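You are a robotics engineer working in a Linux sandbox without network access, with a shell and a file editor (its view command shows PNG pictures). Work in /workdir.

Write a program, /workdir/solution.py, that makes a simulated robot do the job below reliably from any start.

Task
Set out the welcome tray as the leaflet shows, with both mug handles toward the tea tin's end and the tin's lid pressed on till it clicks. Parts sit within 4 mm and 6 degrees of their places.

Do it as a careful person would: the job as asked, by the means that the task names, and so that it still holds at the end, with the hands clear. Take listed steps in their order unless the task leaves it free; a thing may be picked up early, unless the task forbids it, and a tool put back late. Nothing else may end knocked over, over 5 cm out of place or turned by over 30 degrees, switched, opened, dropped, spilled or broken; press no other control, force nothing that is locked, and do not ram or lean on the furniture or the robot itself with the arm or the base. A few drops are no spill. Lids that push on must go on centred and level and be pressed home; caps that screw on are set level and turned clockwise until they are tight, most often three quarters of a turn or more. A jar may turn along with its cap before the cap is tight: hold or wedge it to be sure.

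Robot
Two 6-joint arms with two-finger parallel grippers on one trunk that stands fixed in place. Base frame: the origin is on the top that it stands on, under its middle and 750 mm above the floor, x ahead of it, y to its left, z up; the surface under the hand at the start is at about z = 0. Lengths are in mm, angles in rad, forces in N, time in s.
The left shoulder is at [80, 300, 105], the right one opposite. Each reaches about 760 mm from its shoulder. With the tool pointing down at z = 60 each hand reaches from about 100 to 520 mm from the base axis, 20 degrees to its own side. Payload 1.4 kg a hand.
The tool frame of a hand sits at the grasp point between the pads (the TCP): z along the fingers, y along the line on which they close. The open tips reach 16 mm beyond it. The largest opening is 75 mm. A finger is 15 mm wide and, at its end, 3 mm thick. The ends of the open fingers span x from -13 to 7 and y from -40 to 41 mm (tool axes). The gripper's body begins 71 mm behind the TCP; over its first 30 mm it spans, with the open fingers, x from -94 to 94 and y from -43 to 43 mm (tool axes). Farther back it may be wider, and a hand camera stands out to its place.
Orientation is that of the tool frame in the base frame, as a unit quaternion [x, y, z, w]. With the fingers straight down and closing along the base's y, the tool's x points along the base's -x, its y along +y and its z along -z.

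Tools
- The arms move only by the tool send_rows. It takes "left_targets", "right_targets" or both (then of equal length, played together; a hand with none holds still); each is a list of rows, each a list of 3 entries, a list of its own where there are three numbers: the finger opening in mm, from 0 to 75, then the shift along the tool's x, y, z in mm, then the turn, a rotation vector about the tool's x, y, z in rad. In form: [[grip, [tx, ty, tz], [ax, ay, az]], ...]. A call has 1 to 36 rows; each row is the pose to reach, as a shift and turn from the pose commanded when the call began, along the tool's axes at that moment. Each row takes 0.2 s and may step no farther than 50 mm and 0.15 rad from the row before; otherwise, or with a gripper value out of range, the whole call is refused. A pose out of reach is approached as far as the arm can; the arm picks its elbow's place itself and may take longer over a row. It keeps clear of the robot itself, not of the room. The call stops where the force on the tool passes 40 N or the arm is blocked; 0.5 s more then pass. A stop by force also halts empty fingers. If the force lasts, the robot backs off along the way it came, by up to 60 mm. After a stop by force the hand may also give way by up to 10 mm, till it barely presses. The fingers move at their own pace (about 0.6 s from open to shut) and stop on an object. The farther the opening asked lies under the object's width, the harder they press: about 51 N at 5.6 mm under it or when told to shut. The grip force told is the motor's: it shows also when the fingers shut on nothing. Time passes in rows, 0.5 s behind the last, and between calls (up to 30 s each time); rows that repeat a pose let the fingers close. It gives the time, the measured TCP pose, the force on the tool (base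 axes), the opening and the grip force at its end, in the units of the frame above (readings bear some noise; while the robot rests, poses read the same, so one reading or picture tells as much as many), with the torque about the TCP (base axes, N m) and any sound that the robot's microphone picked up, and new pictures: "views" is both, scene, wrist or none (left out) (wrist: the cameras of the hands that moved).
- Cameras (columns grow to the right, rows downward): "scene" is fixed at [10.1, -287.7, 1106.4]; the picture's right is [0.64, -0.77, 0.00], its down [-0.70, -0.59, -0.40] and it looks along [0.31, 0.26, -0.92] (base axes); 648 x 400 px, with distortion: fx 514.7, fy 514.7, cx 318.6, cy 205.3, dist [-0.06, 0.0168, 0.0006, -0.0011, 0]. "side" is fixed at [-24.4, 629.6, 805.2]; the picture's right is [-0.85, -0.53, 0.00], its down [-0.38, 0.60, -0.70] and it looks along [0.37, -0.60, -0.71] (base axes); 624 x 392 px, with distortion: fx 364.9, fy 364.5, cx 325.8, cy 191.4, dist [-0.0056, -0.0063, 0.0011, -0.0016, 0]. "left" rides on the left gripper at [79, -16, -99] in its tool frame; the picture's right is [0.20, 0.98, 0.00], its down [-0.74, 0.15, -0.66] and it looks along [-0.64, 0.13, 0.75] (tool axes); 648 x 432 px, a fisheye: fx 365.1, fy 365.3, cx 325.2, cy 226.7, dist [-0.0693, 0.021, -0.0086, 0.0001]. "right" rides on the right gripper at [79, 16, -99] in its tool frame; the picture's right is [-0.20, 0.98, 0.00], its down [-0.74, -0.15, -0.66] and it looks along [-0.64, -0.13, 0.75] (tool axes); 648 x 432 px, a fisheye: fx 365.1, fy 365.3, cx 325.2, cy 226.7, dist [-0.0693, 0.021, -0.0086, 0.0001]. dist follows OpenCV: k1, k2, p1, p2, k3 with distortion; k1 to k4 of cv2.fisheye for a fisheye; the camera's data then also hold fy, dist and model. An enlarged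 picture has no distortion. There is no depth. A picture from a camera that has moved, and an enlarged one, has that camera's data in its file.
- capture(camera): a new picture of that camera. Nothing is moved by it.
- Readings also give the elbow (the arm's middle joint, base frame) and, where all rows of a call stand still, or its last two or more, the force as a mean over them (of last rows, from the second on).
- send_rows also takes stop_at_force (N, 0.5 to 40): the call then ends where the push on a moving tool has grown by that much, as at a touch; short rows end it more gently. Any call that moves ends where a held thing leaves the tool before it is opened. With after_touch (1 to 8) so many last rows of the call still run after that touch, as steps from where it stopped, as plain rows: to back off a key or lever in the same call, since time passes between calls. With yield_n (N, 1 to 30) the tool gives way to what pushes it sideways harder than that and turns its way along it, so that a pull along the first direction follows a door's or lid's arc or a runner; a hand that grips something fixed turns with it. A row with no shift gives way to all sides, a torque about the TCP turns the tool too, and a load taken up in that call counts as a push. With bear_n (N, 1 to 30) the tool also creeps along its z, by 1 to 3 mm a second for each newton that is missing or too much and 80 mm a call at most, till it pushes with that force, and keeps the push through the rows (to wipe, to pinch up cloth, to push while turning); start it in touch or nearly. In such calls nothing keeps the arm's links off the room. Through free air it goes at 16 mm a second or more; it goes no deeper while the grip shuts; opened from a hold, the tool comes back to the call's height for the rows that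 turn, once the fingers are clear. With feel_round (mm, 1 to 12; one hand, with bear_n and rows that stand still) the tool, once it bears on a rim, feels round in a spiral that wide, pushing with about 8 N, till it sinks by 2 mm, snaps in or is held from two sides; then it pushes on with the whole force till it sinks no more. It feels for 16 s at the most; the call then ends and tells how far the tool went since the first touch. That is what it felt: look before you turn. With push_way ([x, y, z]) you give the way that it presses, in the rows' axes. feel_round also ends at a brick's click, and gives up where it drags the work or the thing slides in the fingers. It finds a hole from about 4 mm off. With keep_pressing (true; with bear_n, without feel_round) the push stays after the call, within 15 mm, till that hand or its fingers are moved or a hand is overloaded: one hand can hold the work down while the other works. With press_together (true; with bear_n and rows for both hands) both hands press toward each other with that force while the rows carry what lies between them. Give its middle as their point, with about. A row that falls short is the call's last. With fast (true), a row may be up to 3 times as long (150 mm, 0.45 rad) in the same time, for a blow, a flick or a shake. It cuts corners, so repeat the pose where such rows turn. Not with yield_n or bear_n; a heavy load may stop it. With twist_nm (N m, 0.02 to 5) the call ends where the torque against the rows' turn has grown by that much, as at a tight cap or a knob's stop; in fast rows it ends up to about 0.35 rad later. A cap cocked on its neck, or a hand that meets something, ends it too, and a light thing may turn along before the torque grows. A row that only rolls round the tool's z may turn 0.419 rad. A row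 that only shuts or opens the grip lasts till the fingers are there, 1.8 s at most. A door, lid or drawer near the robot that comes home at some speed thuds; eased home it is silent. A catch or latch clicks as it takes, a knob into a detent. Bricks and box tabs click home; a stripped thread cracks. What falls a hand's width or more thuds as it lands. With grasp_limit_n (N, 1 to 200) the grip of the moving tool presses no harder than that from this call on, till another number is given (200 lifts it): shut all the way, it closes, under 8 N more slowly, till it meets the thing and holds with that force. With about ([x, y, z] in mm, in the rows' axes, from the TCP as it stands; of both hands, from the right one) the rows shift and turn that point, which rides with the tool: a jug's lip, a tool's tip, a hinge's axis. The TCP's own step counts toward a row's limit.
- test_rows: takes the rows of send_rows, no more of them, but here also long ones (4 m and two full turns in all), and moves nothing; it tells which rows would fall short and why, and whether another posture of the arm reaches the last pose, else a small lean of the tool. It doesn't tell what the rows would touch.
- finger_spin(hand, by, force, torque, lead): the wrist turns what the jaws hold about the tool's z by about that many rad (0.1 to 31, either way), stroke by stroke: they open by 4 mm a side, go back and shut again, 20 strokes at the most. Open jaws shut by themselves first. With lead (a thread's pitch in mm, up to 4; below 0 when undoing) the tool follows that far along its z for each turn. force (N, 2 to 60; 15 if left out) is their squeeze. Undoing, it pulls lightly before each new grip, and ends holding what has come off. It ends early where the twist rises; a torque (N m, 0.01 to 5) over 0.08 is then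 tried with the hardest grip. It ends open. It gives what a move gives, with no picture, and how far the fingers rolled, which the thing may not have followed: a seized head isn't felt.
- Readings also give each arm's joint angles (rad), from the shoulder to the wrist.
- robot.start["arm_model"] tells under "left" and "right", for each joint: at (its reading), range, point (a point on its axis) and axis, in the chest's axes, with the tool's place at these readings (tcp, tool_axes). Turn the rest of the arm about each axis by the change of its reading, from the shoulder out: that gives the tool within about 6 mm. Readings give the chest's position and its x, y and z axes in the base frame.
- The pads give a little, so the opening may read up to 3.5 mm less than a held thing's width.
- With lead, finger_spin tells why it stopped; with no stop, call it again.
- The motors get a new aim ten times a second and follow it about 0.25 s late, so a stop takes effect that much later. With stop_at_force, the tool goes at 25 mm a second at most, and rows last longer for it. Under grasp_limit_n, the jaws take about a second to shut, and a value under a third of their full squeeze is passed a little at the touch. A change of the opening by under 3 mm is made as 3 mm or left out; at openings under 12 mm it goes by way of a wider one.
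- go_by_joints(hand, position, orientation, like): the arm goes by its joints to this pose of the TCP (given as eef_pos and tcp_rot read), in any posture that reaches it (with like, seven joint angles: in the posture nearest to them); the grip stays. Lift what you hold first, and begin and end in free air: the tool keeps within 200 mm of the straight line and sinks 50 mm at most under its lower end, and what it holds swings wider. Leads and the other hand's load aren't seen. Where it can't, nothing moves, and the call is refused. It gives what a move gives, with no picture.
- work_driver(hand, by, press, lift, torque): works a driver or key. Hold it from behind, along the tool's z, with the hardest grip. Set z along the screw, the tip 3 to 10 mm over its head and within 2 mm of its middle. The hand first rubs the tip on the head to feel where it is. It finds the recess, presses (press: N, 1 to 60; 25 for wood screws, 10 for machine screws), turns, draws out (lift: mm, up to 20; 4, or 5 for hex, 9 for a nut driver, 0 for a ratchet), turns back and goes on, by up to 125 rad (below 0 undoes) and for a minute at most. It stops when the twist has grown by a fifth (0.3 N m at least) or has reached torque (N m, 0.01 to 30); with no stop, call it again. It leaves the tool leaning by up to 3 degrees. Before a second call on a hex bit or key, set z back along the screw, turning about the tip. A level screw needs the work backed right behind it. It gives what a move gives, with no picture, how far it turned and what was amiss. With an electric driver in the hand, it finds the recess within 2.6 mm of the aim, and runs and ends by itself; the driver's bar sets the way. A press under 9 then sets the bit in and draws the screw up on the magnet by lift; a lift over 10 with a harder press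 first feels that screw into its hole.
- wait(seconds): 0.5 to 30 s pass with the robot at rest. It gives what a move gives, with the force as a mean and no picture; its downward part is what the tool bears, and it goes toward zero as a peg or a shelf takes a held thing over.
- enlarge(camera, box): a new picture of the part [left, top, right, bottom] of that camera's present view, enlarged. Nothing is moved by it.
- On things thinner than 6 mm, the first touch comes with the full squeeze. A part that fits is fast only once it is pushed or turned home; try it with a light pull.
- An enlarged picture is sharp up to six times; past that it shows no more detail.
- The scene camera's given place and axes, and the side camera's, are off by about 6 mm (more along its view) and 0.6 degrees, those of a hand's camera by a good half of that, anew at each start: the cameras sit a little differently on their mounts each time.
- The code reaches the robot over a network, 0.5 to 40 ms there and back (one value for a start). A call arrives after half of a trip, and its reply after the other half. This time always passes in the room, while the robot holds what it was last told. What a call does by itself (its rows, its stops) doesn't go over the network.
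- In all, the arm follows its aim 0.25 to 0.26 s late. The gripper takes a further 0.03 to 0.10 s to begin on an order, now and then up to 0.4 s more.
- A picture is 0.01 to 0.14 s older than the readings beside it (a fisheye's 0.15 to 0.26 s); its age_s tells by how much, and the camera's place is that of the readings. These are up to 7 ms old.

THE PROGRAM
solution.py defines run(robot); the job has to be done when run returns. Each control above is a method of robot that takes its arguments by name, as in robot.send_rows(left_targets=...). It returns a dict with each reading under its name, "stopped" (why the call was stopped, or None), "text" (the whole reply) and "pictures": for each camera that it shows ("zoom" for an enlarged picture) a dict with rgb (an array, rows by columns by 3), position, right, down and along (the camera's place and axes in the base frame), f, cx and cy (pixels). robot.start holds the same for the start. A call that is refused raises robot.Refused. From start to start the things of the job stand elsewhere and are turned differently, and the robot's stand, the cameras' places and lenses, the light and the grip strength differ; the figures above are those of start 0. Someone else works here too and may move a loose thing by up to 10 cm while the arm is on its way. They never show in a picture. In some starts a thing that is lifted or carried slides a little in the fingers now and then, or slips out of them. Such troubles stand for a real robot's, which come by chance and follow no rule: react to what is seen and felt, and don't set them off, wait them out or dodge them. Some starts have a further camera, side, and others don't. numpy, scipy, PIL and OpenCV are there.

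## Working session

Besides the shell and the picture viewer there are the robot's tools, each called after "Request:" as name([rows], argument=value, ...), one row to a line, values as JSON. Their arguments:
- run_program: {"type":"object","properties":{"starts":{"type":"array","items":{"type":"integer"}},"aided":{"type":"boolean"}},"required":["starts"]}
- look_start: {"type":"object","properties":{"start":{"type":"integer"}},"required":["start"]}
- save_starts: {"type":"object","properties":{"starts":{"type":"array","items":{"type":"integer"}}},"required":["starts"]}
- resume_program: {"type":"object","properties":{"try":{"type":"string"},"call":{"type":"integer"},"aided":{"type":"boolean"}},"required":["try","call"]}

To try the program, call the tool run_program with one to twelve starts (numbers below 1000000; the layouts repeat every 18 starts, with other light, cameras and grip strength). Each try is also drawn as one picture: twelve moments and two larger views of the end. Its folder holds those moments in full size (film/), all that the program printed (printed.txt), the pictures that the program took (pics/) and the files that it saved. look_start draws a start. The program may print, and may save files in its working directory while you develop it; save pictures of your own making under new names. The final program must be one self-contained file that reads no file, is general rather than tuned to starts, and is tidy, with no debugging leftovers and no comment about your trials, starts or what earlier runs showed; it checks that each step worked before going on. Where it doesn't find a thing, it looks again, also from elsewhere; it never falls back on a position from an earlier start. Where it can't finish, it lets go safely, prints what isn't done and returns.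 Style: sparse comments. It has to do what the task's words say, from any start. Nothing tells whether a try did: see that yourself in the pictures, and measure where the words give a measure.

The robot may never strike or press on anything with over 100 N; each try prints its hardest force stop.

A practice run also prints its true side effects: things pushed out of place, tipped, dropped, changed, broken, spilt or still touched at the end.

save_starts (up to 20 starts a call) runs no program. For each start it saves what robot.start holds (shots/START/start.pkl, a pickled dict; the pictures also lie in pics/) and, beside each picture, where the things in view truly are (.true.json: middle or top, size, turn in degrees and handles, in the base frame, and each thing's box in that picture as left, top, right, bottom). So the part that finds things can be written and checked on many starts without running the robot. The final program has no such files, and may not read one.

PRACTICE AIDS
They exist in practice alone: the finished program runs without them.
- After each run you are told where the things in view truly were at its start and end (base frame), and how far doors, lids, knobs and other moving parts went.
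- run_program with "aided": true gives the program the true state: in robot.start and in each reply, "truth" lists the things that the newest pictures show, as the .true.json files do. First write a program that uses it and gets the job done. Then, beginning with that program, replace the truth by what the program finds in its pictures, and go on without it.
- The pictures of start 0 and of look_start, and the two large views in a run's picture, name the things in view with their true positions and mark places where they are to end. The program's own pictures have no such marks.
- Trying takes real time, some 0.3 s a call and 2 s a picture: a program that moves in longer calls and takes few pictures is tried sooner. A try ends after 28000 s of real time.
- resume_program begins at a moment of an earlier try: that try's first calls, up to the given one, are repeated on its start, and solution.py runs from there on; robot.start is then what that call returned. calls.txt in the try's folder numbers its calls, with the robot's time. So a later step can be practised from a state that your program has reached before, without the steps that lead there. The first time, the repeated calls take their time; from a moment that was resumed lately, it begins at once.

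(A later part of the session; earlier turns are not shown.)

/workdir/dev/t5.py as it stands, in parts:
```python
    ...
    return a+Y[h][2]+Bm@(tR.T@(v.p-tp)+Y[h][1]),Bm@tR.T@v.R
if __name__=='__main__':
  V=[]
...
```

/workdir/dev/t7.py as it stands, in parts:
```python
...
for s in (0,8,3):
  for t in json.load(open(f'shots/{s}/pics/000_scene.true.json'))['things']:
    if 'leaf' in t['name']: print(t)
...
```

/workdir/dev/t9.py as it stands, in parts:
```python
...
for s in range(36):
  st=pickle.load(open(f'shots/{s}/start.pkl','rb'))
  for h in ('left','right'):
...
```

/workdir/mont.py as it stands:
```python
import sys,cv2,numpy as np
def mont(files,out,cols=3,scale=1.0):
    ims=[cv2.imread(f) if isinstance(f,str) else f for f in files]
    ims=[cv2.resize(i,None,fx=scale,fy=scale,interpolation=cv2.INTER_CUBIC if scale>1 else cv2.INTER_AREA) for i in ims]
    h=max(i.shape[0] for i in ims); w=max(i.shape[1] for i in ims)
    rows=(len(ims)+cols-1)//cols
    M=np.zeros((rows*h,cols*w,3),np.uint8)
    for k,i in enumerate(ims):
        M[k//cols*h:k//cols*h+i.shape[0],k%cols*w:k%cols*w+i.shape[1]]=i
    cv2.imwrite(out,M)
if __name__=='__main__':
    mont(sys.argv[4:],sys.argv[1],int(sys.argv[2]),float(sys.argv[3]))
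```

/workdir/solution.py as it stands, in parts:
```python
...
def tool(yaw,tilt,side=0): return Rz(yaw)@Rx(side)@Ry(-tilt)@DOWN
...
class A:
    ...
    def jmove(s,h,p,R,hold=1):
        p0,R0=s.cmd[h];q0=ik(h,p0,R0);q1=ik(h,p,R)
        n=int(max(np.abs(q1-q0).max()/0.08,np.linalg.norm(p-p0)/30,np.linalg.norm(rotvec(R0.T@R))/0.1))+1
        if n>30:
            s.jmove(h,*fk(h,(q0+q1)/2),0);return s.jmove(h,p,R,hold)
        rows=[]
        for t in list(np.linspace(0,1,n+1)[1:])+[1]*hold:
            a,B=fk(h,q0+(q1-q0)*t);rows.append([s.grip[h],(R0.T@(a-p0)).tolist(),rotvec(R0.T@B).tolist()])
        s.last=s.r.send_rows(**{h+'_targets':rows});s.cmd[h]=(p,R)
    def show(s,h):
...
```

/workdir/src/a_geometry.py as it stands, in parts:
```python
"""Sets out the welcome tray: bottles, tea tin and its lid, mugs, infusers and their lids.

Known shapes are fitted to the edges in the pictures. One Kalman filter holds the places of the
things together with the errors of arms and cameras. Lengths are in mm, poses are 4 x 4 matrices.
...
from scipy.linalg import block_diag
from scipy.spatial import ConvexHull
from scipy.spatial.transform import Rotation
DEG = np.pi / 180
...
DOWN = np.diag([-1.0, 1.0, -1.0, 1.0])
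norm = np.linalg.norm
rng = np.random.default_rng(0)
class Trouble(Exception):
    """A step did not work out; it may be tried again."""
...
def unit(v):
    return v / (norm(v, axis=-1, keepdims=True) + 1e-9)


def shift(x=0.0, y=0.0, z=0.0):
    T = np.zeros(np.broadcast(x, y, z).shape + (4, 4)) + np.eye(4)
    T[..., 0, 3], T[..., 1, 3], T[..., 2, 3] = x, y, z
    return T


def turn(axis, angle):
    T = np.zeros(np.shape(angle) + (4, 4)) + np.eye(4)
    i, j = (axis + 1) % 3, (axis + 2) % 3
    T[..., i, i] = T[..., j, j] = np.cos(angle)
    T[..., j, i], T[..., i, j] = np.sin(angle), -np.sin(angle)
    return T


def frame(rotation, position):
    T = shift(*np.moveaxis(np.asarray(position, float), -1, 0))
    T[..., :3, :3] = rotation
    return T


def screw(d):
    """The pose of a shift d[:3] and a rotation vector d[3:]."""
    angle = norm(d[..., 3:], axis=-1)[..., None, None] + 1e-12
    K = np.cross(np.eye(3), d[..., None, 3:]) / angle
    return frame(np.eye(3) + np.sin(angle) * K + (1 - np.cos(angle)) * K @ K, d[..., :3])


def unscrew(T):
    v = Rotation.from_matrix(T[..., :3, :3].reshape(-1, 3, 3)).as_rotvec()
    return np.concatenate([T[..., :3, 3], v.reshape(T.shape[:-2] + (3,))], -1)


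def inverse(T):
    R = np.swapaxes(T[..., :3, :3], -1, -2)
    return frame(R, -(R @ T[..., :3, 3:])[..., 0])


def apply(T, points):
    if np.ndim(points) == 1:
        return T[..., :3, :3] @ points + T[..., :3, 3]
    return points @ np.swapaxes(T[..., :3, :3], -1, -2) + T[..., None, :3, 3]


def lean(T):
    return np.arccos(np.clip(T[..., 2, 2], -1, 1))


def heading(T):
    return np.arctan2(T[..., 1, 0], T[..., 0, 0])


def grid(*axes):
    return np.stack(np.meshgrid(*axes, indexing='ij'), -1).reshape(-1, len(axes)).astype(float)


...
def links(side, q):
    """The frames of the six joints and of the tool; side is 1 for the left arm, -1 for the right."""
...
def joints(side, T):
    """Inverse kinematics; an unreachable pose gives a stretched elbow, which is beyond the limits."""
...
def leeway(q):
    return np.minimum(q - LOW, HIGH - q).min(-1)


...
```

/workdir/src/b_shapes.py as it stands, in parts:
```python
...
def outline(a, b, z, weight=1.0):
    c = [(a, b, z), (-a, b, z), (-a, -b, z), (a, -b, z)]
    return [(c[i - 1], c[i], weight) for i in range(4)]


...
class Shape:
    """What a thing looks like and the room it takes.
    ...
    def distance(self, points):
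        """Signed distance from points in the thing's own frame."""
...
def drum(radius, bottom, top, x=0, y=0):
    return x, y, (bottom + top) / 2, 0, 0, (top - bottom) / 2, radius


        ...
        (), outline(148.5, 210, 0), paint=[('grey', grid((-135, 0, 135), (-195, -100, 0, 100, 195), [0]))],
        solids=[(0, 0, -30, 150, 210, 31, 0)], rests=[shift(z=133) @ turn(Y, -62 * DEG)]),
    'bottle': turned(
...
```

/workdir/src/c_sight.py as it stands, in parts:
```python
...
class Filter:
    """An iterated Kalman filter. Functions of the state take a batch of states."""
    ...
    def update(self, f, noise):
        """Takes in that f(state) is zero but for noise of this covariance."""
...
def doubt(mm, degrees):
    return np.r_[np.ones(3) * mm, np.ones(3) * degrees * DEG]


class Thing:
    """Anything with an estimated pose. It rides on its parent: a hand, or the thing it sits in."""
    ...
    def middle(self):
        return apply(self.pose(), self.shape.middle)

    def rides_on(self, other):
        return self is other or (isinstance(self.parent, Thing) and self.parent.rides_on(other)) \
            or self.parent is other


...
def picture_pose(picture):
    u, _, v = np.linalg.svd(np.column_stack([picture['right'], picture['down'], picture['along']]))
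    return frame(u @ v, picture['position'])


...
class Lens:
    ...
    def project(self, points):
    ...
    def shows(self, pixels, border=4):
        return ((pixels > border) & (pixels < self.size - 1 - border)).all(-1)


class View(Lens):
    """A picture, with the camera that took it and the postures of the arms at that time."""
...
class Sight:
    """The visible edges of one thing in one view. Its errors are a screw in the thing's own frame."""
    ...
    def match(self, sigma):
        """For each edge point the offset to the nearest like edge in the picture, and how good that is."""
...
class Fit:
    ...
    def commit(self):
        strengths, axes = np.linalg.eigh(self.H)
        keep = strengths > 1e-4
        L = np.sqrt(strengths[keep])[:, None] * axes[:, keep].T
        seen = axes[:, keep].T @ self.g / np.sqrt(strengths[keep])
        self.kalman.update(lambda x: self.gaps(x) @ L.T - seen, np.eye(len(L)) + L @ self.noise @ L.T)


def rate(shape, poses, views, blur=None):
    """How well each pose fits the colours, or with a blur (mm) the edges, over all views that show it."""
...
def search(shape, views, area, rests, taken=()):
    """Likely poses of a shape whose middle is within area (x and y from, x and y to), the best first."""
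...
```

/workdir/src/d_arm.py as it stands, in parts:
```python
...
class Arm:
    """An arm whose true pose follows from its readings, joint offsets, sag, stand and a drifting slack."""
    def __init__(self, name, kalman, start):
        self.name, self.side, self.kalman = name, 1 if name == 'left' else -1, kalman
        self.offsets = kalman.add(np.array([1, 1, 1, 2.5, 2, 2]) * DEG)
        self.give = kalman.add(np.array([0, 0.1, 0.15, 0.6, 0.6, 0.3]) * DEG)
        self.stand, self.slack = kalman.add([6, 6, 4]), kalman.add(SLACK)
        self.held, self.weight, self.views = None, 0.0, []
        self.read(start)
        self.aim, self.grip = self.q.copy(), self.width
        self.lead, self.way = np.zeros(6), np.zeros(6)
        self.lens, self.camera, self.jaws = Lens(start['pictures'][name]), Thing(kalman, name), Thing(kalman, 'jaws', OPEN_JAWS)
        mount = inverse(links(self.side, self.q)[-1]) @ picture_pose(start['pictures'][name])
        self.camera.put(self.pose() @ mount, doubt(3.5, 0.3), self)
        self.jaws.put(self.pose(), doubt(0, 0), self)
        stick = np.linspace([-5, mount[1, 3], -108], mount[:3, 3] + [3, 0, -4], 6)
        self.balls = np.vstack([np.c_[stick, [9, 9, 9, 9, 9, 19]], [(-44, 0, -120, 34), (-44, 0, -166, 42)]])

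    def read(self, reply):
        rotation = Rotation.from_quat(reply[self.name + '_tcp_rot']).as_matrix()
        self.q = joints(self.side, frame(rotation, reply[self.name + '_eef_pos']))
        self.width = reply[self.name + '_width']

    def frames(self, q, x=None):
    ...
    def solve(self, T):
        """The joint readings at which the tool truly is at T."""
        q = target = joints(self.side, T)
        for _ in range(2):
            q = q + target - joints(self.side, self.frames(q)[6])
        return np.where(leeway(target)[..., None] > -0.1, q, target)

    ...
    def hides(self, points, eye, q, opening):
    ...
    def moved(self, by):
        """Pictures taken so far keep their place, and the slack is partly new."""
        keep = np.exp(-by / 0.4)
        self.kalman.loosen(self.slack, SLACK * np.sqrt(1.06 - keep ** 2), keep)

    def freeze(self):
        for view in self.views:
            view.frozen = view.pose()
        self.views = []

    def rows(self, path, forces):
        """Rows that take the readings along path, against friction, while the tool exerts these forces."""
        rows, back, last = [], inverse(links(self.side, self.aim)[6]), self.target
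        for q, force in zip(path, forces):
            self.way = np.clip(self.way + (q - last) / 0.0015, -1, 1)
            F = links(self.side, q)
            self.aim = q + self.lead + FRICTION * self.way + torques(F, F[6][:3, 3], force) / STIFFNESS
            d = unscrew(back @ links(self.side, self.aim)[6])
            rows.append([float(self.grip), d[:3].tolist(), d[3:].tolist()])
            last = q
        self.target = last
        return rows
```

```bash
cd /workdir && python3 - <<'E'
s=open('src/d_arm.py').read()
s=s.replace("self.aim, self.grip = self.q.copy(), self.width","self.aim, self.target, self.grip = self.q, self.q, 75")
s=s.replace("self.lead, self.way = np.zeros(6), np.zeros(6)","self.lead, self.way, self.force = np.zeros(6), np.zeros(6), np.zeros(3)")
s=s.replace("        self.target = last\n","        self.target, self.force = last, forces[-1]\n")
open('src/d_arm.py','w').write(s)
E
cat > src/e_cell.py <<'E'
# ---------------------------------------------------------------- moving and looking

TABLE = (90, -600, 600, 600)
MAST = Shape(solids=[drum(50, 0, 700, 50, 0)], lines=outline(1, 1, 0))
FAR = 60.0
MARGIN = 20.0


def between(a, b, side, mm, rad):
    """Joint readings from a to b, in steps of at most so many mm and rad at the tool."""
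    T = links(side, np.linspace(a, b, 6))[6]
    d = unscrew(inverse(T[:-1]) @ T[1:])
    count = max(norm(d[:, :3], axis=1).max() * 5 / mm, norm(d[:, 3:], axis=1).max() * 5 / rad, np.abs(b - a).max() / rad)
    return np.linspace(a, b, int(count) + 2)[1:]


class Cell:
    """The robot and what it knows of the table."""

    def __init__(self, robot):
        self.robot, self.kalman = robot, Filter()
        self.arms = [Arm(name, self.kalman, robot.start) for name in ('left', 'right')]
        self.scene = Thing(self.kalman, 'scene')
        self.scene.put(picture_pose(robot.start['pictures']['scene']), doubt(5, 0.5))
        self.scene_lens = Lens(robot.start['pictures']['scene'])
        self.things, self.heard = [], ''
        self.floor = 185

    def new(self, kind):
        self.things.append(Thing(self.kalman, kind, SHAPES[kind]))
        return self.things[-1]

    def known(self):
        return [t for t in self.things if t.known]

    def other(self, arm):
        return self.arms[arm is self.arms[0]]

    # -- moving

    def hear(self, reply):
        for arm in self.arms:
            arm.read(reply)
        self.heard += str(reply.get('sound', ''))
        return reply

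    def drive(self, arm, path, force=None, **options):
        """Moves through the joint readings in path, while the force that the tool exerts goes over to force."""
        path = np.vstack([path, path[-1]])
        forces = np.linspace(arm.force, arm.force if force is None else force, len(path))
        forces = np.vstack([forces[1:], forces[-1]])
        arm.freeze()
        before = arm.q
        for k in range(0, len(path), 36):
            rows = arm.rows(path[k:k + 36], forces[k:k + 36])
            reply = self.hear(self.robot.send_rows(**{arm.name + '_targets': rows}, **options))
            if reply['stopped']:
                arm.aim, arm.target = arm.q + arm.aim - arm.target, arm.q
                break
        arm.moved(np.abs(arm.q - before).max())
        if reply['stopped']:
            raise Trouble(f'the {arm.name} arm was stopped: {reply["stopped"]}')

    def glide(self, arm, goal, step=10, **options):
        """A straight move of the tool to a pose."""
        start = arm.frames(arm.target)[6]
        d = unscrew(inverse(start) @ goal)
        count = int(max(norm(d[:3]) / step, norm(d[3:]) / 0.05)) + 1
        path = arm.solve(start @ screw(np.linspace(0, d, count + 1)[1:]))
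        if leeway(path).min() < min(0, leeway(arm.target)) - 0.02:
            raise Trouble(f'out of the {arm.name} arm\'s reach')
        self.drive(arm, path, **options)

    def settle(self, arm, goal, within=0.8):
        """Takes out what friction and load leave between the readings and a pose in free air."""
        for _ in range(6):
            d = unscrew(inverse(goal) @ arm.pose())
            if arm.held is not None:
                d[:3] += np.cross(d[3:], arm.held.anchor[:3, 3])
            if norm(d[:3]) < within and norm(d[3:]) < 0.6 * DEG:
                return
            arm.lead = np.clip(arm.lead + 0.7 * (arm.target - arm.q), -0.08, 0.08)
            self.glide(arm, goal)

    def set_grip(self, arm, opening, **options):
        arm.grip = opening
        self.drive(arm, np.tile(arm.target, (3, 1)), **options)

    def bulk(self, arm, q, opening=None, carried=None):
        points, radii = arm.bulk(q, arm.width if opening is None else opening)
        if carried is None and arm.held is not None:
            carried = arm.frames(q)[6] @ inverse(arm.pose()) @ arm.held.pose(), arm.held.shape
        if carried is not None:
            skin = apply(carried[0], carried[1].skin())
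            skin = np.broadcast_to(skin, points.shape[:-2] + skin.shape[-2:])
            points, radii = np.concatenate([points, skin], -2), np.r_[radii, np.zeros(skin.shape[-2])]
        return points, radii

    def gaps(self, arm, bulk, skip=(), others=None):
        """For each posture the distances to the floor, the mast, the other arm and every thing."""
        points, radii = bulk
        columns = [(points[:, 4:, 2] - radii[4:]).min(1) - self.floor, (MAST.distance(points) - radii).min(1)]
        centres, sizes = self.bulk(self.other(arm), self.other(arm).q) if others is None else others
        keep = np.unique(centres // 22, axis=0, return_index=True)[1] if len(centres) else []
        columns.append(np.full(len(points), FAR))
        for size in np.unique(sizes[keep]):
            d = cKDTree(centres[keep][sizes[keep] == size]).query(points, distance_upper_bound=170)[0]
            columns[-1] = np.minimum(columns[-1], (d - radii).min(1) - size - 20)
        for thing in self.known():
            if thing not in skip and not thing.rides_on(arm):
                local = apply(inverse(thing.pose()), points)
                near = (np.abs(local - thing.shape.middle) < thing.shape.size / 2 + FAR + 45).all(-1)
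                d = np.full(near.shape, FAR)
                d[near] = thing.shape.distance(local[near]) - np.broadcast_to(radii, near.shape)[near]
                columns.append(d.min(1))
        return np.minimum(np.stack(columns, 1), FAR)

    def route(self, arm, goal):
        """Joint readings, by way of two more at most, that lead to goal with room all round."""
        ends = np.array([arm.target, goal])
        opening = max(arm.width, arm.grip)
        end_gaps, end_spots = self.gaps(arm, self.bulk(arm, ends, opening)), arm.frames(ends)[6][:, :3, 3]
        tilt = None if arm.held is None else inverse(arm.pose()) @ arm.held.pose()

        def clear(q, margin):
            T = arm.frames(q)[6]
            away = norm(T[:, None, :3, 3] - end_spots, axis=-1)[..., None]
            need = np.minimum(margin, (end_gaps - 2 + 0.25 * np.maximum(away - 15, 0)).min(1))
            good = (self.gaps(arm, self.bulk(arm, q, opening)) > need).all(1) & (leeway(q) > min(0.03, *leeway(ends)) - 1e-6)
            return good if tilt is None else good & (lean(T @ tilt) < lean(arm.frames(ends)[6] @ tilt).max() + 0.45)

        def link(a, b, margin):
            path = between(a, b, arm.side, 14, 0.08)
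            return clear(path[::4], margin).all() and clear(path, margin).all()

        for margin in (MARGIN, MARGIN / 2):
            if link(*ends, margin):
                return [goal]
            share = np.clip(rng.uniform(-0.3, 1.3, (900, 1)), 0, 1)
            T = arm.frames(ends[0] + share * (ends[1] - ends[0]))[6]
            size = rng.uniform(0.1, 1, (900, 1))
            vias = arm.solve(shift(*((rng.normal(size=(900, 3)) * [80, 80, 50] + [-20, 0, 90]) * size).T)
                             @ T @ screw(rng.normal(size=(900, 6)) * size * [0, 0, 0, 0.25, 0.3, 0.3]))
            vias = vias[leeway(vias) > 0.05]
            vias = vias[clear(vias, margin + 5)] if len(vias) else vias
            spots = arm.frames(vias)[6][:, :3, 3]
            detour = sum(norm(spots - s, axis=1) + 100 * norm(vias - e, axis=1) for s, e in zip(end_spots, ends))
            reached = [], []
            for via in vias[np.argsort(detour)][np.unique(np.geomspace(1, max(len(vias), 1), 110).astype(int) - 1)[:len(vias)]]:
                sides = [link(end, via, margin) for end in ends]
                if all(sides):
                    return [via, goal]
                for k in np.nonzero(sides)[0]:
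                    reached[k].append(via)
                    for partner in reached[1 - k][:4]:
                        if link(via, partner, margin):
                            return [partner, via, goal] if k else [via, partner, goal]
        raise Trouble(f'no free way for the {arm.name} arm')

    def travel(self, arm, goal):
        mm, rad = (30, 0.11) if arm.held is None else (20, 0.08)
        path, last = [], arm.target
        for q in self.route(arm, goal):
            leg = between(last, q, arm.side, mm, rad)
            path += [last + (leg[0] - last) * 0.3, *leg[:-1], q - (leg[0] - last) * 0.3, q]
            last = q
        self.drive(arm, np.array(path))

    # -- looking

    def view(self, picture, camera):
        return View(picture, camera, {arm: (arm.q, arm.width) for arm in self.arms})

    def look(self, *arms):
        self.hear(self.robot.wait(seconds=0.5))
        views = []
        for arm in arms:
            views.append(self.view(self.robot.capture(camera=arm.name)['pictures'][arm.name], arm.camera))
            arm.views.append(views[-1])
        return views

    def overlook(self, area):
        """An enlarged picture of an area from the scene camera."""
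        corners = apply(inverse(self.scene.pose()), box((*area[:2], 0), (*area[2:], 100)))
        pixels = np.clip(self.scene_lens.project(corners), 0, self.scene_lens.size)
        low, high = pixels.min(0).astype(int), pixels.max(0).astype(int)
        if (high - low).min() < 30:
            return []
        return [self.view(self.robot.enlarge(camera='scene', box=[*low.tolist(), *high.tolist()])['pictures']['zoom'], self.scene)]

    def track(self, thing, views, least=0.36):
        """Updates a thing's pose. True if it was seen, False if it is not there, None if it is out of sight."""
        fit = Fit(thing, views, self.known())
        if fit.quality > least:
            fit.commit()
            return True
        return False if fit.support > 30 else None

    def viewpoint(self, arm, targets, distance, elevation, unlike=(), others=None, blocker=None):
        """Joint readings from which the hand's camera sees the target points, if possible from a new side."""
        n, centre = 6000, targets.mean(0)
        azimuth, height = rng.uniform(-np.pi, np.pi, n), rng.uniform(*elevation, n) * DEG
        C = shift(*centre) @ turn(Z, azimuth) @ turn(Y, np.pi / 2 + height) @ shift(z=-rng.uniform(*distance, n)) \
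            @ turn(Z, np.pi / 2 + rng.normal(0, 0.6, n)) @ turn(X, -rng.uniform(0.1, 0.35, n)) @ turn(Y, rng.normal(0, 0.2, n))
        mount = inverse(arm.pose()) @ arm.camera.pose()
        Q = np.vstack([arm.target, arm.solve(C @ inverse(mount))])
        Q = Q[leeway(Q) > 0.08][:500]
        Q = Q[self.gaps(arm, self.bulk(arm, Q, 75), others=others).min(1) > MARGIN + 8] if len(Q) else Q
        C = arm.frames(Q)[6] @ mount
        away = norm(C[:, :3, 3] - centre, axis=1)
        inside = arm.lens.shows(arm.lens.project(apply(inverse(C), targets)), 12)
        cost = 0.25 * np.abs(Q - arm.target).max(1) + away / 400 + np.maximum(distance[0] - away, 0) / 30 \
            + np.maximum(np.sin(elevation[0] * DEG) - (C[:, 2, 3] - centre[2]) / away, 0) * 10
        for eye in unlike:
            cost += 1.5 * np.maximum(unit(C[:, :3, 3] - centre) @ unit(eye - centre) - 0.6, 0) / 0.4
        best = []
        for k in np.argsort(cost - 4 * inside.mean(1))[:40]:
            eye = C[k, :3, 3]
            seen = inside[k] & ~arm.hides(targets, eye, Q[k], arm.width)
            seen &= ~self.other(arm).hides(targets, eye, *(blocker or (self.other(arm).q, self.other(arm).width)))
            for thing in self.known():
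                back = inverse(thing.pose())
                if thing.shape.round and thing.shape.distance(apply(back, centre)) > 10:
                    seen &= ~thing.shape.hides(apply(back, targets), apply(back, eye))
            best.append((cost[k] - 4 * seen.mean(), k))
        return [Q[k] for _, k in sorted(best)[:4]]

    def go_and_see(self, arm, *where, **how):
        for q in self.viewpoint(arm, *where, **how):
            if np.abs(q - arm.target).max() < 1e-6:
                return True
            try:
                self.travel(arm, q)
                return True
            except Trouble as trouble:
                print(trouble)
        return False

    def find(self, things, views, area, rests=None):
        """Looks for these things of one kind in the views and takes the best fits."""
        shape = things[0].shape
        for thing in things:
            thing.known = False
        taken = [t for t in self.known() if t.shape.round] if shape.round else []
        rated, probe = [], things[0]
        for pose in search(shape, views, area, rests or shape.rests, taken):
            pose = self.with_handle(probe, pose, views) if shape.tube is not None else pose
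            probe.put(pose, self.first_doubt(probe, pose))
            fit = Fit(probe, views, self.known())
            if fit.quality > 0.3:
                fitted = pose @ screw(fit.error.reshape(-1, 6).mean(0))
                rated.append((fit.quality * min(rate(shape, fitted[None], views)[0] / 0.55, 1), pose, fitted))
        probe.known = False
        for thing in things:
            for score, pose, fitted in sorted(rated, key=lambda r: -r[0]):
                peers = [t for t in self.known() if t.kind == thing.kind or (shape.round and t.shape.round)]
                core = apply(fitted, shape.middle + (shape.skin() - shape.middle) * 0.7)
                if score > 0.4 and all(t.shape.distance(apply(inverse(t.pose()), core)).min() > 0 for t in peers):
                    thing.put(pose, self.first_doubt(thing, pose))
                    thing.known = bool(self.track(thing, views))
                    if thing.known:
                        self.rest(thing)
                        break
        return all(t.known for t in things)

    @staticmethod
    def first_doubt(thing, pose):
        if thing.shape.round:
            return doubt(4, min(250 / thing.shape.reach, 8))
        return np.array([8, 8, 0.3, 0.001, 0.001, 0.04]) if lean(pose) < 0.1 else doubt(10, 3)

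    def with_handle(self, thing, pose, views):
        """The pose turned about its axis to where the handle shows."""
        poses, scores = pose @ turn(Z, np.arange(40) * 9 * DEG), []
        for T in poses:
            thing.put(T, doubt(0, 0))
            scores.append(0)
            for view in views:
                s = Sight(view, thing, ())
                part = s.rows[:, 0] > 36
                if part.any():
                    scores[-1] += s.weights[part] @ (s.match(2)[1][part] - 0.3)
        return poses[np.argmax(scores)]

    def rest(self, thing):
        """A thing that stands about level on the table, a board or the tray does so exactly."""
        T = thing.pose()
        level = min((0, BOARD_TOP, TRAY_FLOOR), key=lambda z: abs(T[2, 3] - z))
        if thing.shape.round and lean(T) < 5 * DEG and abs(T[2, 3] - level) < 4:
            self.kalman.update(lambda x: thing.pose(x)[..., [0, 1, 2], [2, 2, 3]] - [0, 0, level], np.diag([1e-5, 1e-5, 1]))


E
sed -i 's/^from scipy.spatial import ConvexHull$/from scipy.spatial import ConvexHull, cKDTree/' src/a_geometry.py
cat > src/f_job.py <<'E'
# ---------------------------------------------------------------- the job

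def patch(x0, y0, x1, y1, z=20):
    return grid(np.linspace(x0, x1, 5), np.linspace(y0, y1, 5), [z])


class Job(Cell):
    def __init__(self, robot):
        super().__init__(robot)
        self.tray, self.leaflet = self.new('tray'), self.new('leaflet')
        self.boards = [self.new('board'), self.new('board')]
        counts = {'bottle': 2, 'tin': 1, 'tin lid': 1, 'infuser lid': 2, 'mug': 2, 'infuser': 2}
        self.parts = {kind: [self.new(kind) for _ in range(n)] for kind, n in counts.items()}

    def rise(self, arm):
        """Straight up, leaning back as far as the height takes."""
        start, path = links(arm.side, arm.target)[6], []
        azimuth = turn(Z, arm.target[0])
        for up in np.linspace(0, max(240 - start[2, 3], 1), 9)[1:]:
            tips = azimuth @ turn(Y, -np.linspace(up / 250, 1, 30)) @ inverse(azimuth)
            q = joints(arm.side, shift(*start[:3, 3] + [0, 0, up]) @ tips @ frame(start[:3, :3], [0, 0, 0]))
            if (leeway(q) > 0.05).any():
                path.append(q[(leeway(q) > 0.05).argmax()])
        stops = [arm.target] + path
        self.drive(arm, np.vstack([between(a, b, arm.side, 25, 0.1) for a, b in zip(stops, stops[1:])]))

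    def park(self, arm):
        self.travel(arm, joints(arm.side, shift(250, 330 * arm.side, 260) @ turn(Y, -0.6) @ DOWN))

    def survey(self):
        for arm in self.arms:
            self.rise(arm)
        for arm in self.arms:
            self.park(arm)
        views = self.overlook((150, -320, 720, 320))
        self.find([self.tray], views, (180, -260, 470, 260))
        self.find([self.leaflet], views, (450, -260, 700, 260))
        for arm in self.arms:
            eyes = []
            for _ in range(4):
                self.go_and_see(arm, apply(self.tray.pose(), patch(-178, -98, 178, 98)), (260, 420), (40, 85), eyes)
                view, = self.look(arm)
                self.track(arm.jaws, [view])
                self.track(self.tray, [view])
                eyes.append(view.pose()[:3, 3])
                views.append(view)
            self.park(arm)
        for arm in self.arms:
            eyes = []
            for _ in range(3):
                self.go_and_see(arm, patch(200, 170 * arm.side, 490, 510 * arm.side), (300, 450), (45, 85), eyes)
                view, = self.look(arm)
                self.track(self.tray, [view])
                eyes.append(view.pose()[:3, 3])
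                views.append(view)
            self.park(arm)
        views += self.overlook((150, 100, 550, 580)) + self.overlook((150, -600, 550, -100))
        return views


def run(robot):
    Job(robot).survey()
E
cat > src/z_debug.py <<'E'


import pickle as _pk, time as _tm, traceback as _tb
np.set_printoptions(precision=1, suppress=True, linewidth=200)
_run = run
LOG = []


class _Rec:
    def __init__(s, r):
        s._r, s.start, s.Refused = r, r.start, r.Refused

    def __getattr__(s, name):
        def call(**k):
            out = getattr(s._r, name)(**k)
            LOG.append((name, k, out))
            return out
        return call


def run(robot):
    t0 = _tm.process_time()
    try:
        _run(_Rec(robot))
    except Exception:
        print(_tb.format_exc())
    print('cpu', round(_tm.process_time() - t0), 'calls', len(LOG))
    _pk.dump((robot.start, LOG), open('log.pkl', 'wb'))
E
cat > build.sh <<'E'
#!/bin/sh
cd /workdir
cat src/[a-y]_*.py > dev/core.py
if [ "$1" = final ]; then cp dev/core.py solution.py; else cat dev/core.py src/z_debug.py > solution.py; fi
python3 -m pyflakes dev/core.py 2>/dev/null; python3 -c "import ast;ast.parse(open('solution.py').read())"
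E
chmod +x build.sh; ./build.sh
cat > dev/t10.py <<'E'
import core,pickle,json,time,sys
from core import *
sys.path.insert(0,'.');from mont import mont
np.set_printoptions(precision=1,suppress=True,linewidth=200)
class R: pass
def draw(v,things,scale=1):
    im=cv2.resize((v.rgb[...,::-1]*255).astype(np.uint8),None,fx=scale,fy=scale,interpolation=cv2.INTER_CUBIC)
    for t in things:
        s=Sight(v,t,things)
        if not len(s.rows): continue
        for u,g in zip(s.pixels,s.match(1)[1]): cv2.circle(im,tuple(np.round(((u+.5)*scale-.5)*16).astype(int)),8,(0,255,0) if g>.3 else (255,0,255),-1,cv2.LINE_AA,4)
    return im
if __name__=='__main__':
  ims=[]
  for s in range(0,36):
    r=R();r.start=pickle.load(open(f'shots/{s}/start.pkl','rb'));j=Job(r);t0=time.time()
    v=j.view(r.start['pictures']['scene'],j.scene)
    T={t['name']:t for t in json.load(open(f'shots/{s}/pics/000_scene.true.json'))['things']}
    a=j.find([j.tray],[v],(180,-260,470,260));t1=time.time();b=j.find([j.leaflet],[v],(450,-260,700,260));t2=time.time()
    L=T.get('tray leaflet')
    q=[round(Fit(x,[v],j.known()).quality,2) for x in (j.tray,j.leaflet)]
    jq=[round(Fit(a_.jaws,[j.view(r.start['pictures'][a_.name],a_.camera)],[]).quality,2) for a_ in j.arms]
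    print(s,a,j.tray.middle()-T['welcome tray']['centre'],round(heading(j.tray.pose())/DEG-T['welcome tray']['yaw'],1),b,L and j.leaflet.middle()-L['centre'],round(lean(j.leaflet.pose())/DEG),q,jq,round(t1-t0,1),round(t2-t1,1))
    ims.append(draw(v,j.known()))
  mont(ims[:9],'v/a.png',3,1)
E
python3 dev/t10.py
```

```text
0 True [ 8.4 11.4  2. ] 0.7 True [-15.8  11.    9.5] 59 [np.float64(0.72), np.float64(0.94)] [np.float64(0.74), np.float64(0.69)] 1.0 0.5
1 True [ 1.9 10.2  2. ] 0.1 True [-82.2 -69.7  -2. ] 65 [np.float64(0.76), np.float64(0.4)] [np.float64(0.73), np.float64(0.69)] 1.0 0.6
2 True [ 15.7 -11.5   2. ] 0.5 True [ -77.8 -292.2   -7.4] 73 [np.float64(0.68), np.float64(0.47)] [np.float64(0.71), np.float64(0.75)] 0.8 0.6
3 True [ 7.9 14.   2. ] 1.0 True [-15.9  14.6   7.4] 59 [np.float64(0.72), np.float64(0.81)] [np.float64(0.79), np.float64(0.68)] 1.0 0.7
4 True [11.3 12.1  2. ] -0.1 True None 59 [np.float64(0.71), np.float64(0.91)] [np.float64(0.64), np.float64(0.73)] 1.0 0.7
5 True [16.  -3.1  2. ] -0.1 True [-6.2 -3.6  4. ] 59 [np.float64(0.74), np.float64(0.93)] [np.float64(0.74), np.float64(0.74)] 0.9 0.6
6 True [ 11.7 -12.1   2. ] 0.0 True [-11.1 -11.    7.3] 59 [np.float64(0.71), np.float64(0.89)] [np.float64(0.77), np.float64(0.73)] 0.9 0.6
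7 True [2.2 2.7 2. ] 0.4 True [-19.2   3.5   0.4] 59 [np.float64(0.65), np.float64(0.88)] [np.float64(0.79), np.float64(0.7)] 0.5 0.5
8 True [-2.4 -1.3  2. ] 0.2 True [ 24.2 -38.2   2.9] 50 [np.float64(0.7), np.float64(0.59)] [np.float64(0.81), np.float64(0.73)] 0.9 0.6
9 True [-1.1  5.3  2. ] -0.4 True None 59 [np.float64(0.72), np.float64(0.92)] [np.float64(0.63), np.float64(0.75)] 1.1 0.5
10 True [-2.4 -1.6  2. ] -0.3 True [ 136.  -213.     7.3] 70 [np.float64(0.7), np.float64(0.93)] [np.float64(0.81), np.float64(0.71)] 0.8 0.6
11 True [-7.3  1.1  2. ] 0.3 True [-31.1   4.6   1.3] 59 [np.float64(0.61), np.float64(0.84)] [np.float64(0.69), np.float64(0.61)] 0.8 0.6
12 True [-7.5 12.1  2. ] -0.1 True [-28.7   9.9   1.3] 58 [np.float64(0.74), np.float64(0.92)] [np.float64(0.81), np.float64(0.74)] 0.9 0.5
13 True [ 0.5 -4.6  2. ] 0.1 True [-21.4   0.9  11. ] 59 [np.float64(0.64), np.float64(0.87)] [np.float64(0.74), np.float64(0.73)] 0.6 0.5
14 True [  8.  -16.9   2. ] 0.4 True [-14.4 -15.1   3.5] 59 [np.float64(0.74), np.float64(0.91)] [np.float64(0.75), np.float64(0.8)] 0.8 0.6
15 True [ 10.6 -13.2   2. ] 0.1 True [-12.3 -12.3   5.7] 59 [np.float64(0.64), np.float64(0.87)] [np.float64(0.77), np.float64(0.72)] 0.9 0.4
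16 True [0.3 8.8 2.1] 0.6 True None 58 [np.float64(0.74), np.float64(0.92)] [np.float64(0.78), np.float64(0.71)] 1.1 0.5
17 True [ 3.4 -0.5  2. ] -0.3 True None 59 [np.float64(0.75), np.float64(0.93)] [np.float64(0.53), np.float64(0.74)] 0.9 0.5
18 True [-1.6  8.6  2. ] 1.0 True [-24.3   9.7   7.1] 59 [np.float64(0.73), np.float64(0.93)] [np.float64(0.69), np.float64(0.7)] 1.0 0.5
19 True [  1.6 -12.5   2. ] 0.4 True [-21.8 -11.8   6. ] 59 [np.float64(0.75), np.float64(0.93)] [np.float64(0.79), np.float64(0.72)] 0.9 0.6
20 True [12.3 -3.9  2. ] 0.1 True [-10.5  -3.9   3.9] 60 [np.float64(0.71), np.float64(0.85)] [np.float64(0.73), np.float64(0.73)] 0.9 0.6
21 True [2.6 6.7 2. ] 0.2 True [-22.5   3.2   8. ] 60 [np.float64(0.71), np.float64(0.88)] [np.float64(0.74), np.float64(0.69)] 0.8 0.5
22 True [ 22.4 -13.2   2. ] -0.5 True None 60 [np.float64(0.71), np.float64(0.92)] [np.float64(0.75), np.float64(0.76)] 0.9 0.5
23 True [-4.7  8.2  2. ] -0.4 True [-26.    5.2  -1.6] 59 [np.float64(0.72), np.float64(0.91)] [np.float64(0.73), np.float64(0.8)] 0.8 0.5
24 True [7.1 9.  2. ] -0.3 True [-14.9   7.    4.3] 59 [np.float64(0.75), np.float64(0.93)] [np.float64(0.77), np.float64(0.75)] 0.9 0.5
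25 True [  9.5 -13.1   2. ] -0.0 True [-15.7  -7.6  12.4] 59 [np.float64(0.6), np.float64(0.82)] [np.float64(0.7), np.float64(0.69)] 0.6 0.4
26 True [  6.2 -21.    2. ] 1.1 True [ -8.1 -13.2   9.6] 60 [np.float64(0.53), np.float64(0.76)] [np.float64(0.77), np.float64(0.75)] 1.0 0.6
27 True [ -3.6 -13.1   2. ] -0.4 True None 59 [np.float64(0.7), np.float64(0.92)] [np.float64(0.52), np.float64(0.72)] 1.1 0.6
28 True [-2.3 13.1  2. ] 0.8 True [  88.4 -109.5   -6. ] 70 [np.float64(0.62), np.float64(0.79)] [np.float64(0.77), np.float64(0.72)] 0.6 0.6
29 True [4.  4.5 2. ] 0.0 True [-18.1   4.    4.3] 59 [np.float64(0.77), np.float64(0.91)] [np.float64(0.72), np.float64(0.6)] 1.0 0.5
30 True [ 8.  -3.3  2. ] -0.0 True [-14.3  -4.5   5.1] 59 [np.float64(0.75), np.float64(0.92)] [np.float64(0.83), np.float64(0.75)] 1.1 0.5
31 True [ 6.6 -5.4  2. ] -0.5 True [118.2  -0.7   4.2] 66 [np.float64(0.68), np.float64(0.88)] [np.float64(0.72), np.float64(0.69)] 0.8 0.6
32 True [ 1.6 27.3  2. ] 0.5 True [-21.   27.5   4.9] 59 [np.float64(0.72), np.float64(0.91)] [np.float64(0.71), np.float64(0.74)] 0.9 0.6
33 True [ -8.6 -12.2   2. ] 0.0 True [-40.6 -19.6  17.1] 60 [np.float64(0.66), np.float64(0.88)] [np.float64(0.74), np.float64(0.7)] 0.9 0.6
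34 True [16.5 -4.9  2. ] -0.2 True None 60 [np.float64(0.69), np.float64(0.91)] [np.float64(0.72), np.float64(0.69)] 0.8 0.5
35 True [ 3.4 10.1  2. ] 0.1 True None 59 [np.float64(0.73), np.float64(0.92)] [np.float64(0.61), np.float64(0.75)] 1.4 0.6
```

```bash
cd /workdir && sed -i 's/rests=\[shift(z=133) @ turn(Y, -62 \* DEG)\]/rests=[shift(z=134) @ turn(Y, -59 * DEG)]/' src/b_shapes.py && sed -i '/self.find(\[self.leaflet\], views, (450, -260, 700, 260))/d' src/f_job.py && ./build.sh
```

```text
(no output)
```

Request:
run_program(starts=[8])

```text
start 8: the program ran to its end; ended at 103 s after 53 calls; force stops 0; side effects: none; picture: runs/008_start8/film.png
truly, at the start (base frame, mm): welcome tray middle [335.0, 24.0, 11.0], turned -90.0 degrees; infuser mug middle [259.0, 300.0, 51.0], turned -168.0 degrees; tea infuser middle [373.0, 298.0, 43.0], turned 87.0 degrees; infuser lid middle [331.0, -428.0, 24.0], turned -62.0 degrees; mineral water bottle middle [499.0, -147.0, 27.0], turned -179.0 degrees; infuser mug middle [267.0, 411.0, 51.0], turned 147.0 degrees; tea infuser middle [379.0, 398.0, 43.0], turned 87.0 degrees; infuser lid middle [457.0, 343.0, 24.0], turned 87.0 degrees; mineral water bottle middle [477.0, -374.0, 90.0], turned 24.0 degrees; tea tin middle [347.0, -320.0, 43.0], turned -174.0 degrees; tin lid middle [268.0, -317.0, 16.0], turned 86.0 degrees; mug board middle [354.0, 349.0, 4.0], turned -93.0 degrees; bottle board middle [357.0, -342.0, 4.0], turned -94.0 degrees; duster middle [619.0, -359.0, 19.0], its own corners [[696.0, -340.0, 2.0], [603.0, -383.0, 2.0], [544.0, -468.0, 2.0], [678.0, -307.0, 5.0]], 29% lying open; duster middle [637.0, 385.0, 19.0], its own corners [[595.0, 387.0, 2.0],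 [580.0, 319.0, 18.0], [577.0, 316.0, 20.0], [668.0, 484.0, 2.0]], 25% lying open; tray leaflet middle [613.0, -19.0, 133.0], turned -90.0 degrees
truly, at the end (base frame, mm): welcome tray middle [335.0, 24.0, 11.0], turned -90.0 degrees; infuser mug middle [259.0, 300.0, 51.0], turned -168.0 degrees; tea infuser middle [373.0, 298.0, 43.0], turned 87.0 degrees; infuser lid middle [331.0, -428.0, 24.0], turned -62.0 degrees; mineral water bottle middle [499.0, -147.0, 27.0], turned -179.0 degrees; infuser mug middle [267.0, 411.0, 51.0], turned 147.0 degrees; tea infuser middle [379.0, 398.0, 43.0], turned 87.0 degrees; infuser lid middle [457.0, 343.0, 24.0], turned 87.0 degrees; mineral water bottle middle [477.0, -374.0, 90.0], turned 24.0 degrees; tea tin middle [347.0, -320.0, 43.0], turned -174.0 degrees; tin lid middle [268.0, -317.0, 16.0], turned 86.0 degrees; bottle board middle [357.0, -342.0, 4.0], turned -94.0 degrees; mug board middle [354.0, 349.0, 4.0], turned -93.0 degrees; duster middle [619.0, -359.0, 19.0], its own corners [[696.0, -340.0, 2.0], [603.0, -383.0, 2.0], [544.0, -468.0, 2.0], [678.0, -307.0, 5.0]], 29% lying open
cpu 5 calls 53
```

```bash
cd /workdir && cat runs/008_start8/printed.txt | head; python3 - <<'E'
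from mont import mont
import glob,cv2
F=sorted(glob.glob('runs/008_start8/pics/*.png'));print([f.split('/')[-1] for f in F])
F=[f for f in F if '000_' not in f]
mont([cv2.resize(cv2.imread(f),(648,432)) for f in F],'v/a.png',5,.6)
E
```

```text
cpu 5 calls 53
['000_left.png', '000_right.png', '000_scene.png', '000_side.png', '006_zoom.png', '010_left.png', '014_left.png', '017_left.png', '021_left.png', '026_right.png', '030_right.png', '033_right.png', '037_right.png', '043_left.png', '046_left.png', '051_left.png', '056_right.png', '060_right.png', '062_right.png', '065_zoom.png', '066_zoom.png']
```

View /workdir/v/a.png

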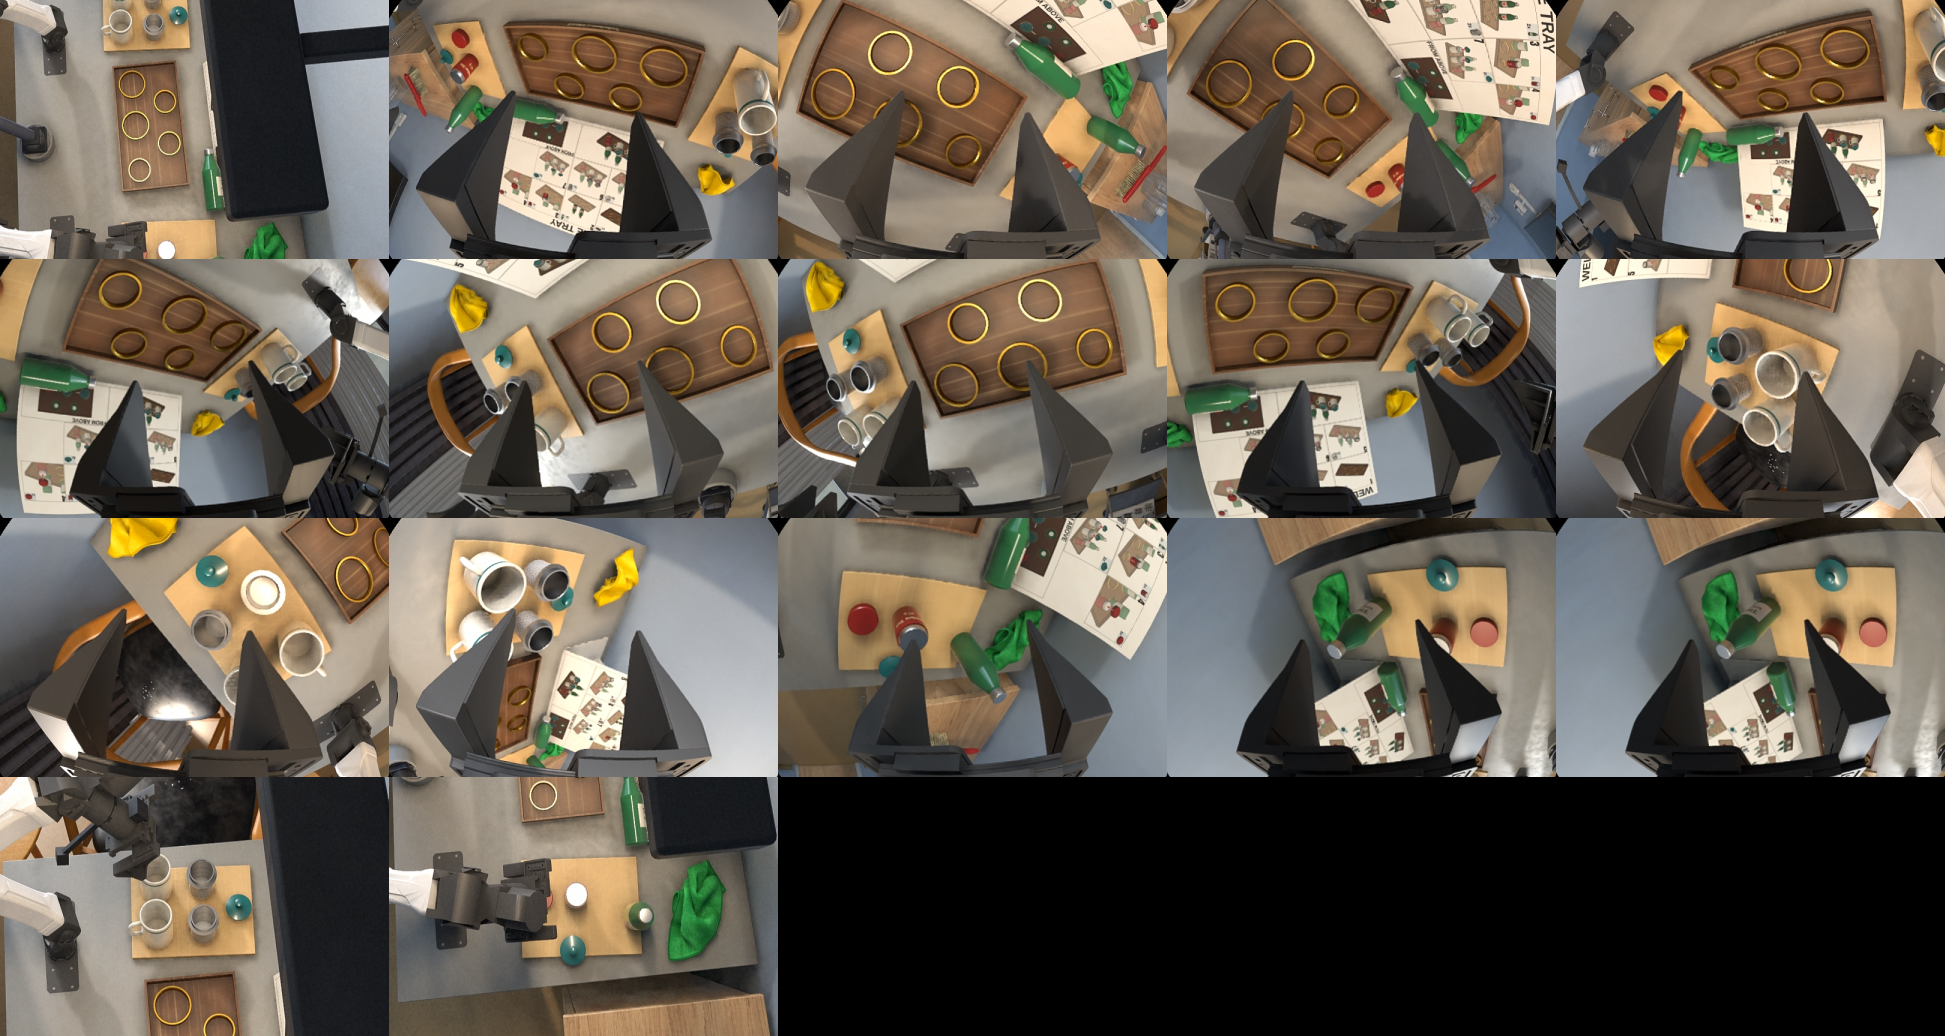

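```bash
cd /workdir && cat > dev/rp.py <<'E'
from t10 import *
import glob
def truth(s):
    T={}
    for f in glob.glob(f'shots/{s%18}/pics/*.true.json')+glob.glob(f'shots/{s%18+18}/pics/*.true.json'):
        for t in json.load(open(f))['things']:
            if 'centre' in t: T[t['name'],tuple(t['centre'])]=t
    return list(T.values())
NAME={'tray':'welcome tray','leaflet':'tray leaflet','bottle':'mineral water bottle','tin':'tea tin','tin lid':'tin lid','mug':'infuser mug','infuser':'tea infuser','infuser lid':'infuser lid','board':'board'}
def err(t,T):
    c=apply(t.pose(),np.array([15,0,42.5])) if t.kind=='mug' else t.middle()
    L=[x for x in T if x['name'].endswith(NAME[t.kind])]
    if not L: return np.zeros(3),0
    x=min(L,key=lambda x:norm(c-x['centre']))
    return c-x['centre'],((heading(t.pose())/DEG-x['yaw']+180)%360-180 if t.kind in('mug','tray') else lean(t.pose())/DEG-x['tilt'])
def survey(run,verbose=False,stop=None):
    start,log=pickle.load(open(f'runs/{run}/log.pkl','rb'));r=R();r.start=start;j=Job(r);V=[]
    for name,k,out in log:
        if name in('send_rows','wait'):
            q=[a.q for a in j.arms]
            for a in j.arms:
                if a.name+'_targets' in k: a.freeze()
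            j.hear(out)
            for a,q0 in zip(j.arms,q):
                if a.name+'_targets' in k: a.moved(np.abs(a.q-q0).max())
        elif name=='enlarge':
            V.append(j.view(out['pictures']['zoom'],j.scene))
            if len(V)==1: j.find([j.tray],V,(180,-260,470,260))
        elif name=='capture':
            a=j.arms[k['camera']=='right'];v=j.view(out['pictures'][a.name],a.camera);a.views.append(v);V.append(v)
            j.track(a.jaws,[v]);t0=time.time();f=Fit(j.tray,[v],j.known());p0=v.pose()
            if f.quality>.36: f.commit()
            if verbose: print(a.name,round(f.quality,2),round(f.support),(unscrew(inverse(p0)@v.pose())*[1,1,1,57,57,57]),f.sights and round(f.error@f.stiffness@f.error,1),round(time.time()-t0,2))
        if stop and len(V)>=stop: break
    return j,V
if __name__=='__main__':
    run=sys.argv[1];j,V=survey(run,True);T=truth(int(run.split('start')[1]))
    for a in j.arms: print(j.kalman.x[a.offsets]/DEG,j.kalman.x[a.give]/DEG,j.kalman.x[a.stand],j.kalman.x[a.camera.span][:3])
    t0=time.time();j.find([j.leaflet],V,(450,-260,700,260));print(time.time()-t0)
    j.find(j.boards,V,(200,-520,480,520));print(time.time()-t0)
    for k,p in j.parts.items(): j.find(p,V,TABLE,None if k=='bottle' else [UPRIGHT]);print(k,time.time()-t0)
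    for t in j.things:
        if t.known: f=Fit(t,V,j.known());print(t.kind,*err(t,T),round(f.quality,2),round(f.support),rate(t.shape,t.pose()[None],V).round(2)*100)
        else: print(t.kind,'MISSING')
    mont([cv2.resize(draw(v,j.known()),(648,432)) for v in V[8:]],'v/a.png',3,1)
E
python3 dev/rp.py 008_start8
```

```text
left 0.75 1027 [ 5.3 -2.5 -9.3  0.3 -3.2 -0.6] 4.8 0.16
left 0.75 1200 [ 1.1 -3.2  4.9 -0.6 -0.8 -0.3] 5.6 0.15
left 0.74 1056 [-0.3 -0.7 -1.  -0.2  0.1  0.1] 2.1 0.05
left 0.73 1032 [ 0.  -0.3  1.  -0.2 -0.  -0. ] 1.8 0.06
right 0.69 1079 [ 4.9 -0.7 -0.3  0.6 -1.   0.6] 0.6 0.16
right 0.77 1201 [-1.2 -1.8  3.7  0.   0.8  0.1] 4.3 0.15
right 0.76 1277 [ 0.4  0.6  0.3  0.2 -0.1  0. ] 1.1 0.06
right 0.76 1169 [-0.4 -0.  -0.1  0.1  0.2 -0.3] 2.1 0.06
left 0.74 277 [-3.4  0.3  1.3  0.1  0.3 -0. ] 3.0 0.02
left 0.81 472 [ 0.7  1.7 -0.3  0.1 -0.2  0.3] 4.5 0.03
left 0.58 222 [-0.3  0.5  0.1 -0.2  0.1  0. ] 1.3 0.04
right 0.32 72 [0. 0. 0. 0. 0. 0.] 1.2 0.02
right 0.42 34 [ 0.1  0.8  0.8 -0.2 -0.3  0.2] 2.3 0.03
right 0.42 34 [ 0.1  0.1  0.  -0.  -0.   0. ] 0.1 0.03
[-0.2 -0.3  0.3 -2.   2.1  1.7] [ 0.   0.   0.  -0.4  0.1 -0. ] [-5.4  6.1  1.8] [6.7 0.3 7.2]
[ 0.2  0.4 -0.3  0.2  0.4  0.8] [ 0.   0.1  0.   0.1 -0.1  0. ] [-3.2 -0.   1.4] [ 2.1 -2.5 -4.7]
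5.785613298416138
11.668846845626831
bottle 22.750756978988647
tin 26.39261817932129
tin lid 28.148496627807617
infuser lid 30.07321286201477
mug 50.88053512573242
infuser 56.27161145210266
tray [-0.4  1.6  2.2] 0.12207867715062548 0.75 11524 [96.]
leaflet [-22.8   2.3   0.4] 60.09196867775545 0.66 988 [82.]
board [-21.4 322.5   0.9] 0.019599555129134104 0.49 876 [91.]
board MISSING
bottle [ 0.3 -3.4 -1.7] 0.5495838171011744 0.62 499 [61.]
bottle [ 0.5 -0.4 -2.4] 0.16393256329135397 0.56 807 [84.]
tin [-0.7 -1.  -0.7] 0.07917518065997144 0.59 349 [54.]
tin lid [-1.4 -3.6 -3. ] 0.22764390877321558 0.74 337 [93.]
infuser lid [-1.9 -2.1 -2.7] 0.09470474906490456 0.64 300 [63.]
infuser lid [ 0.3  3.  -1.9] 0.12423692169035672 0.64 423 [55.]
mug [-0.3  3.8 -1. ] 2.091399994344613 0.66 1422 [68.]
mug [-1.3  1.7  1.1] 6.474259776227171 0.57 865 [87.]
infuser [ 0.7  3.3 -1.1] 0.261283411071946 0.6 1272 [83.]
infuser [ 0.2  3.3 -1.1] 0.3536648476908916 0.59 968 [84.]
```

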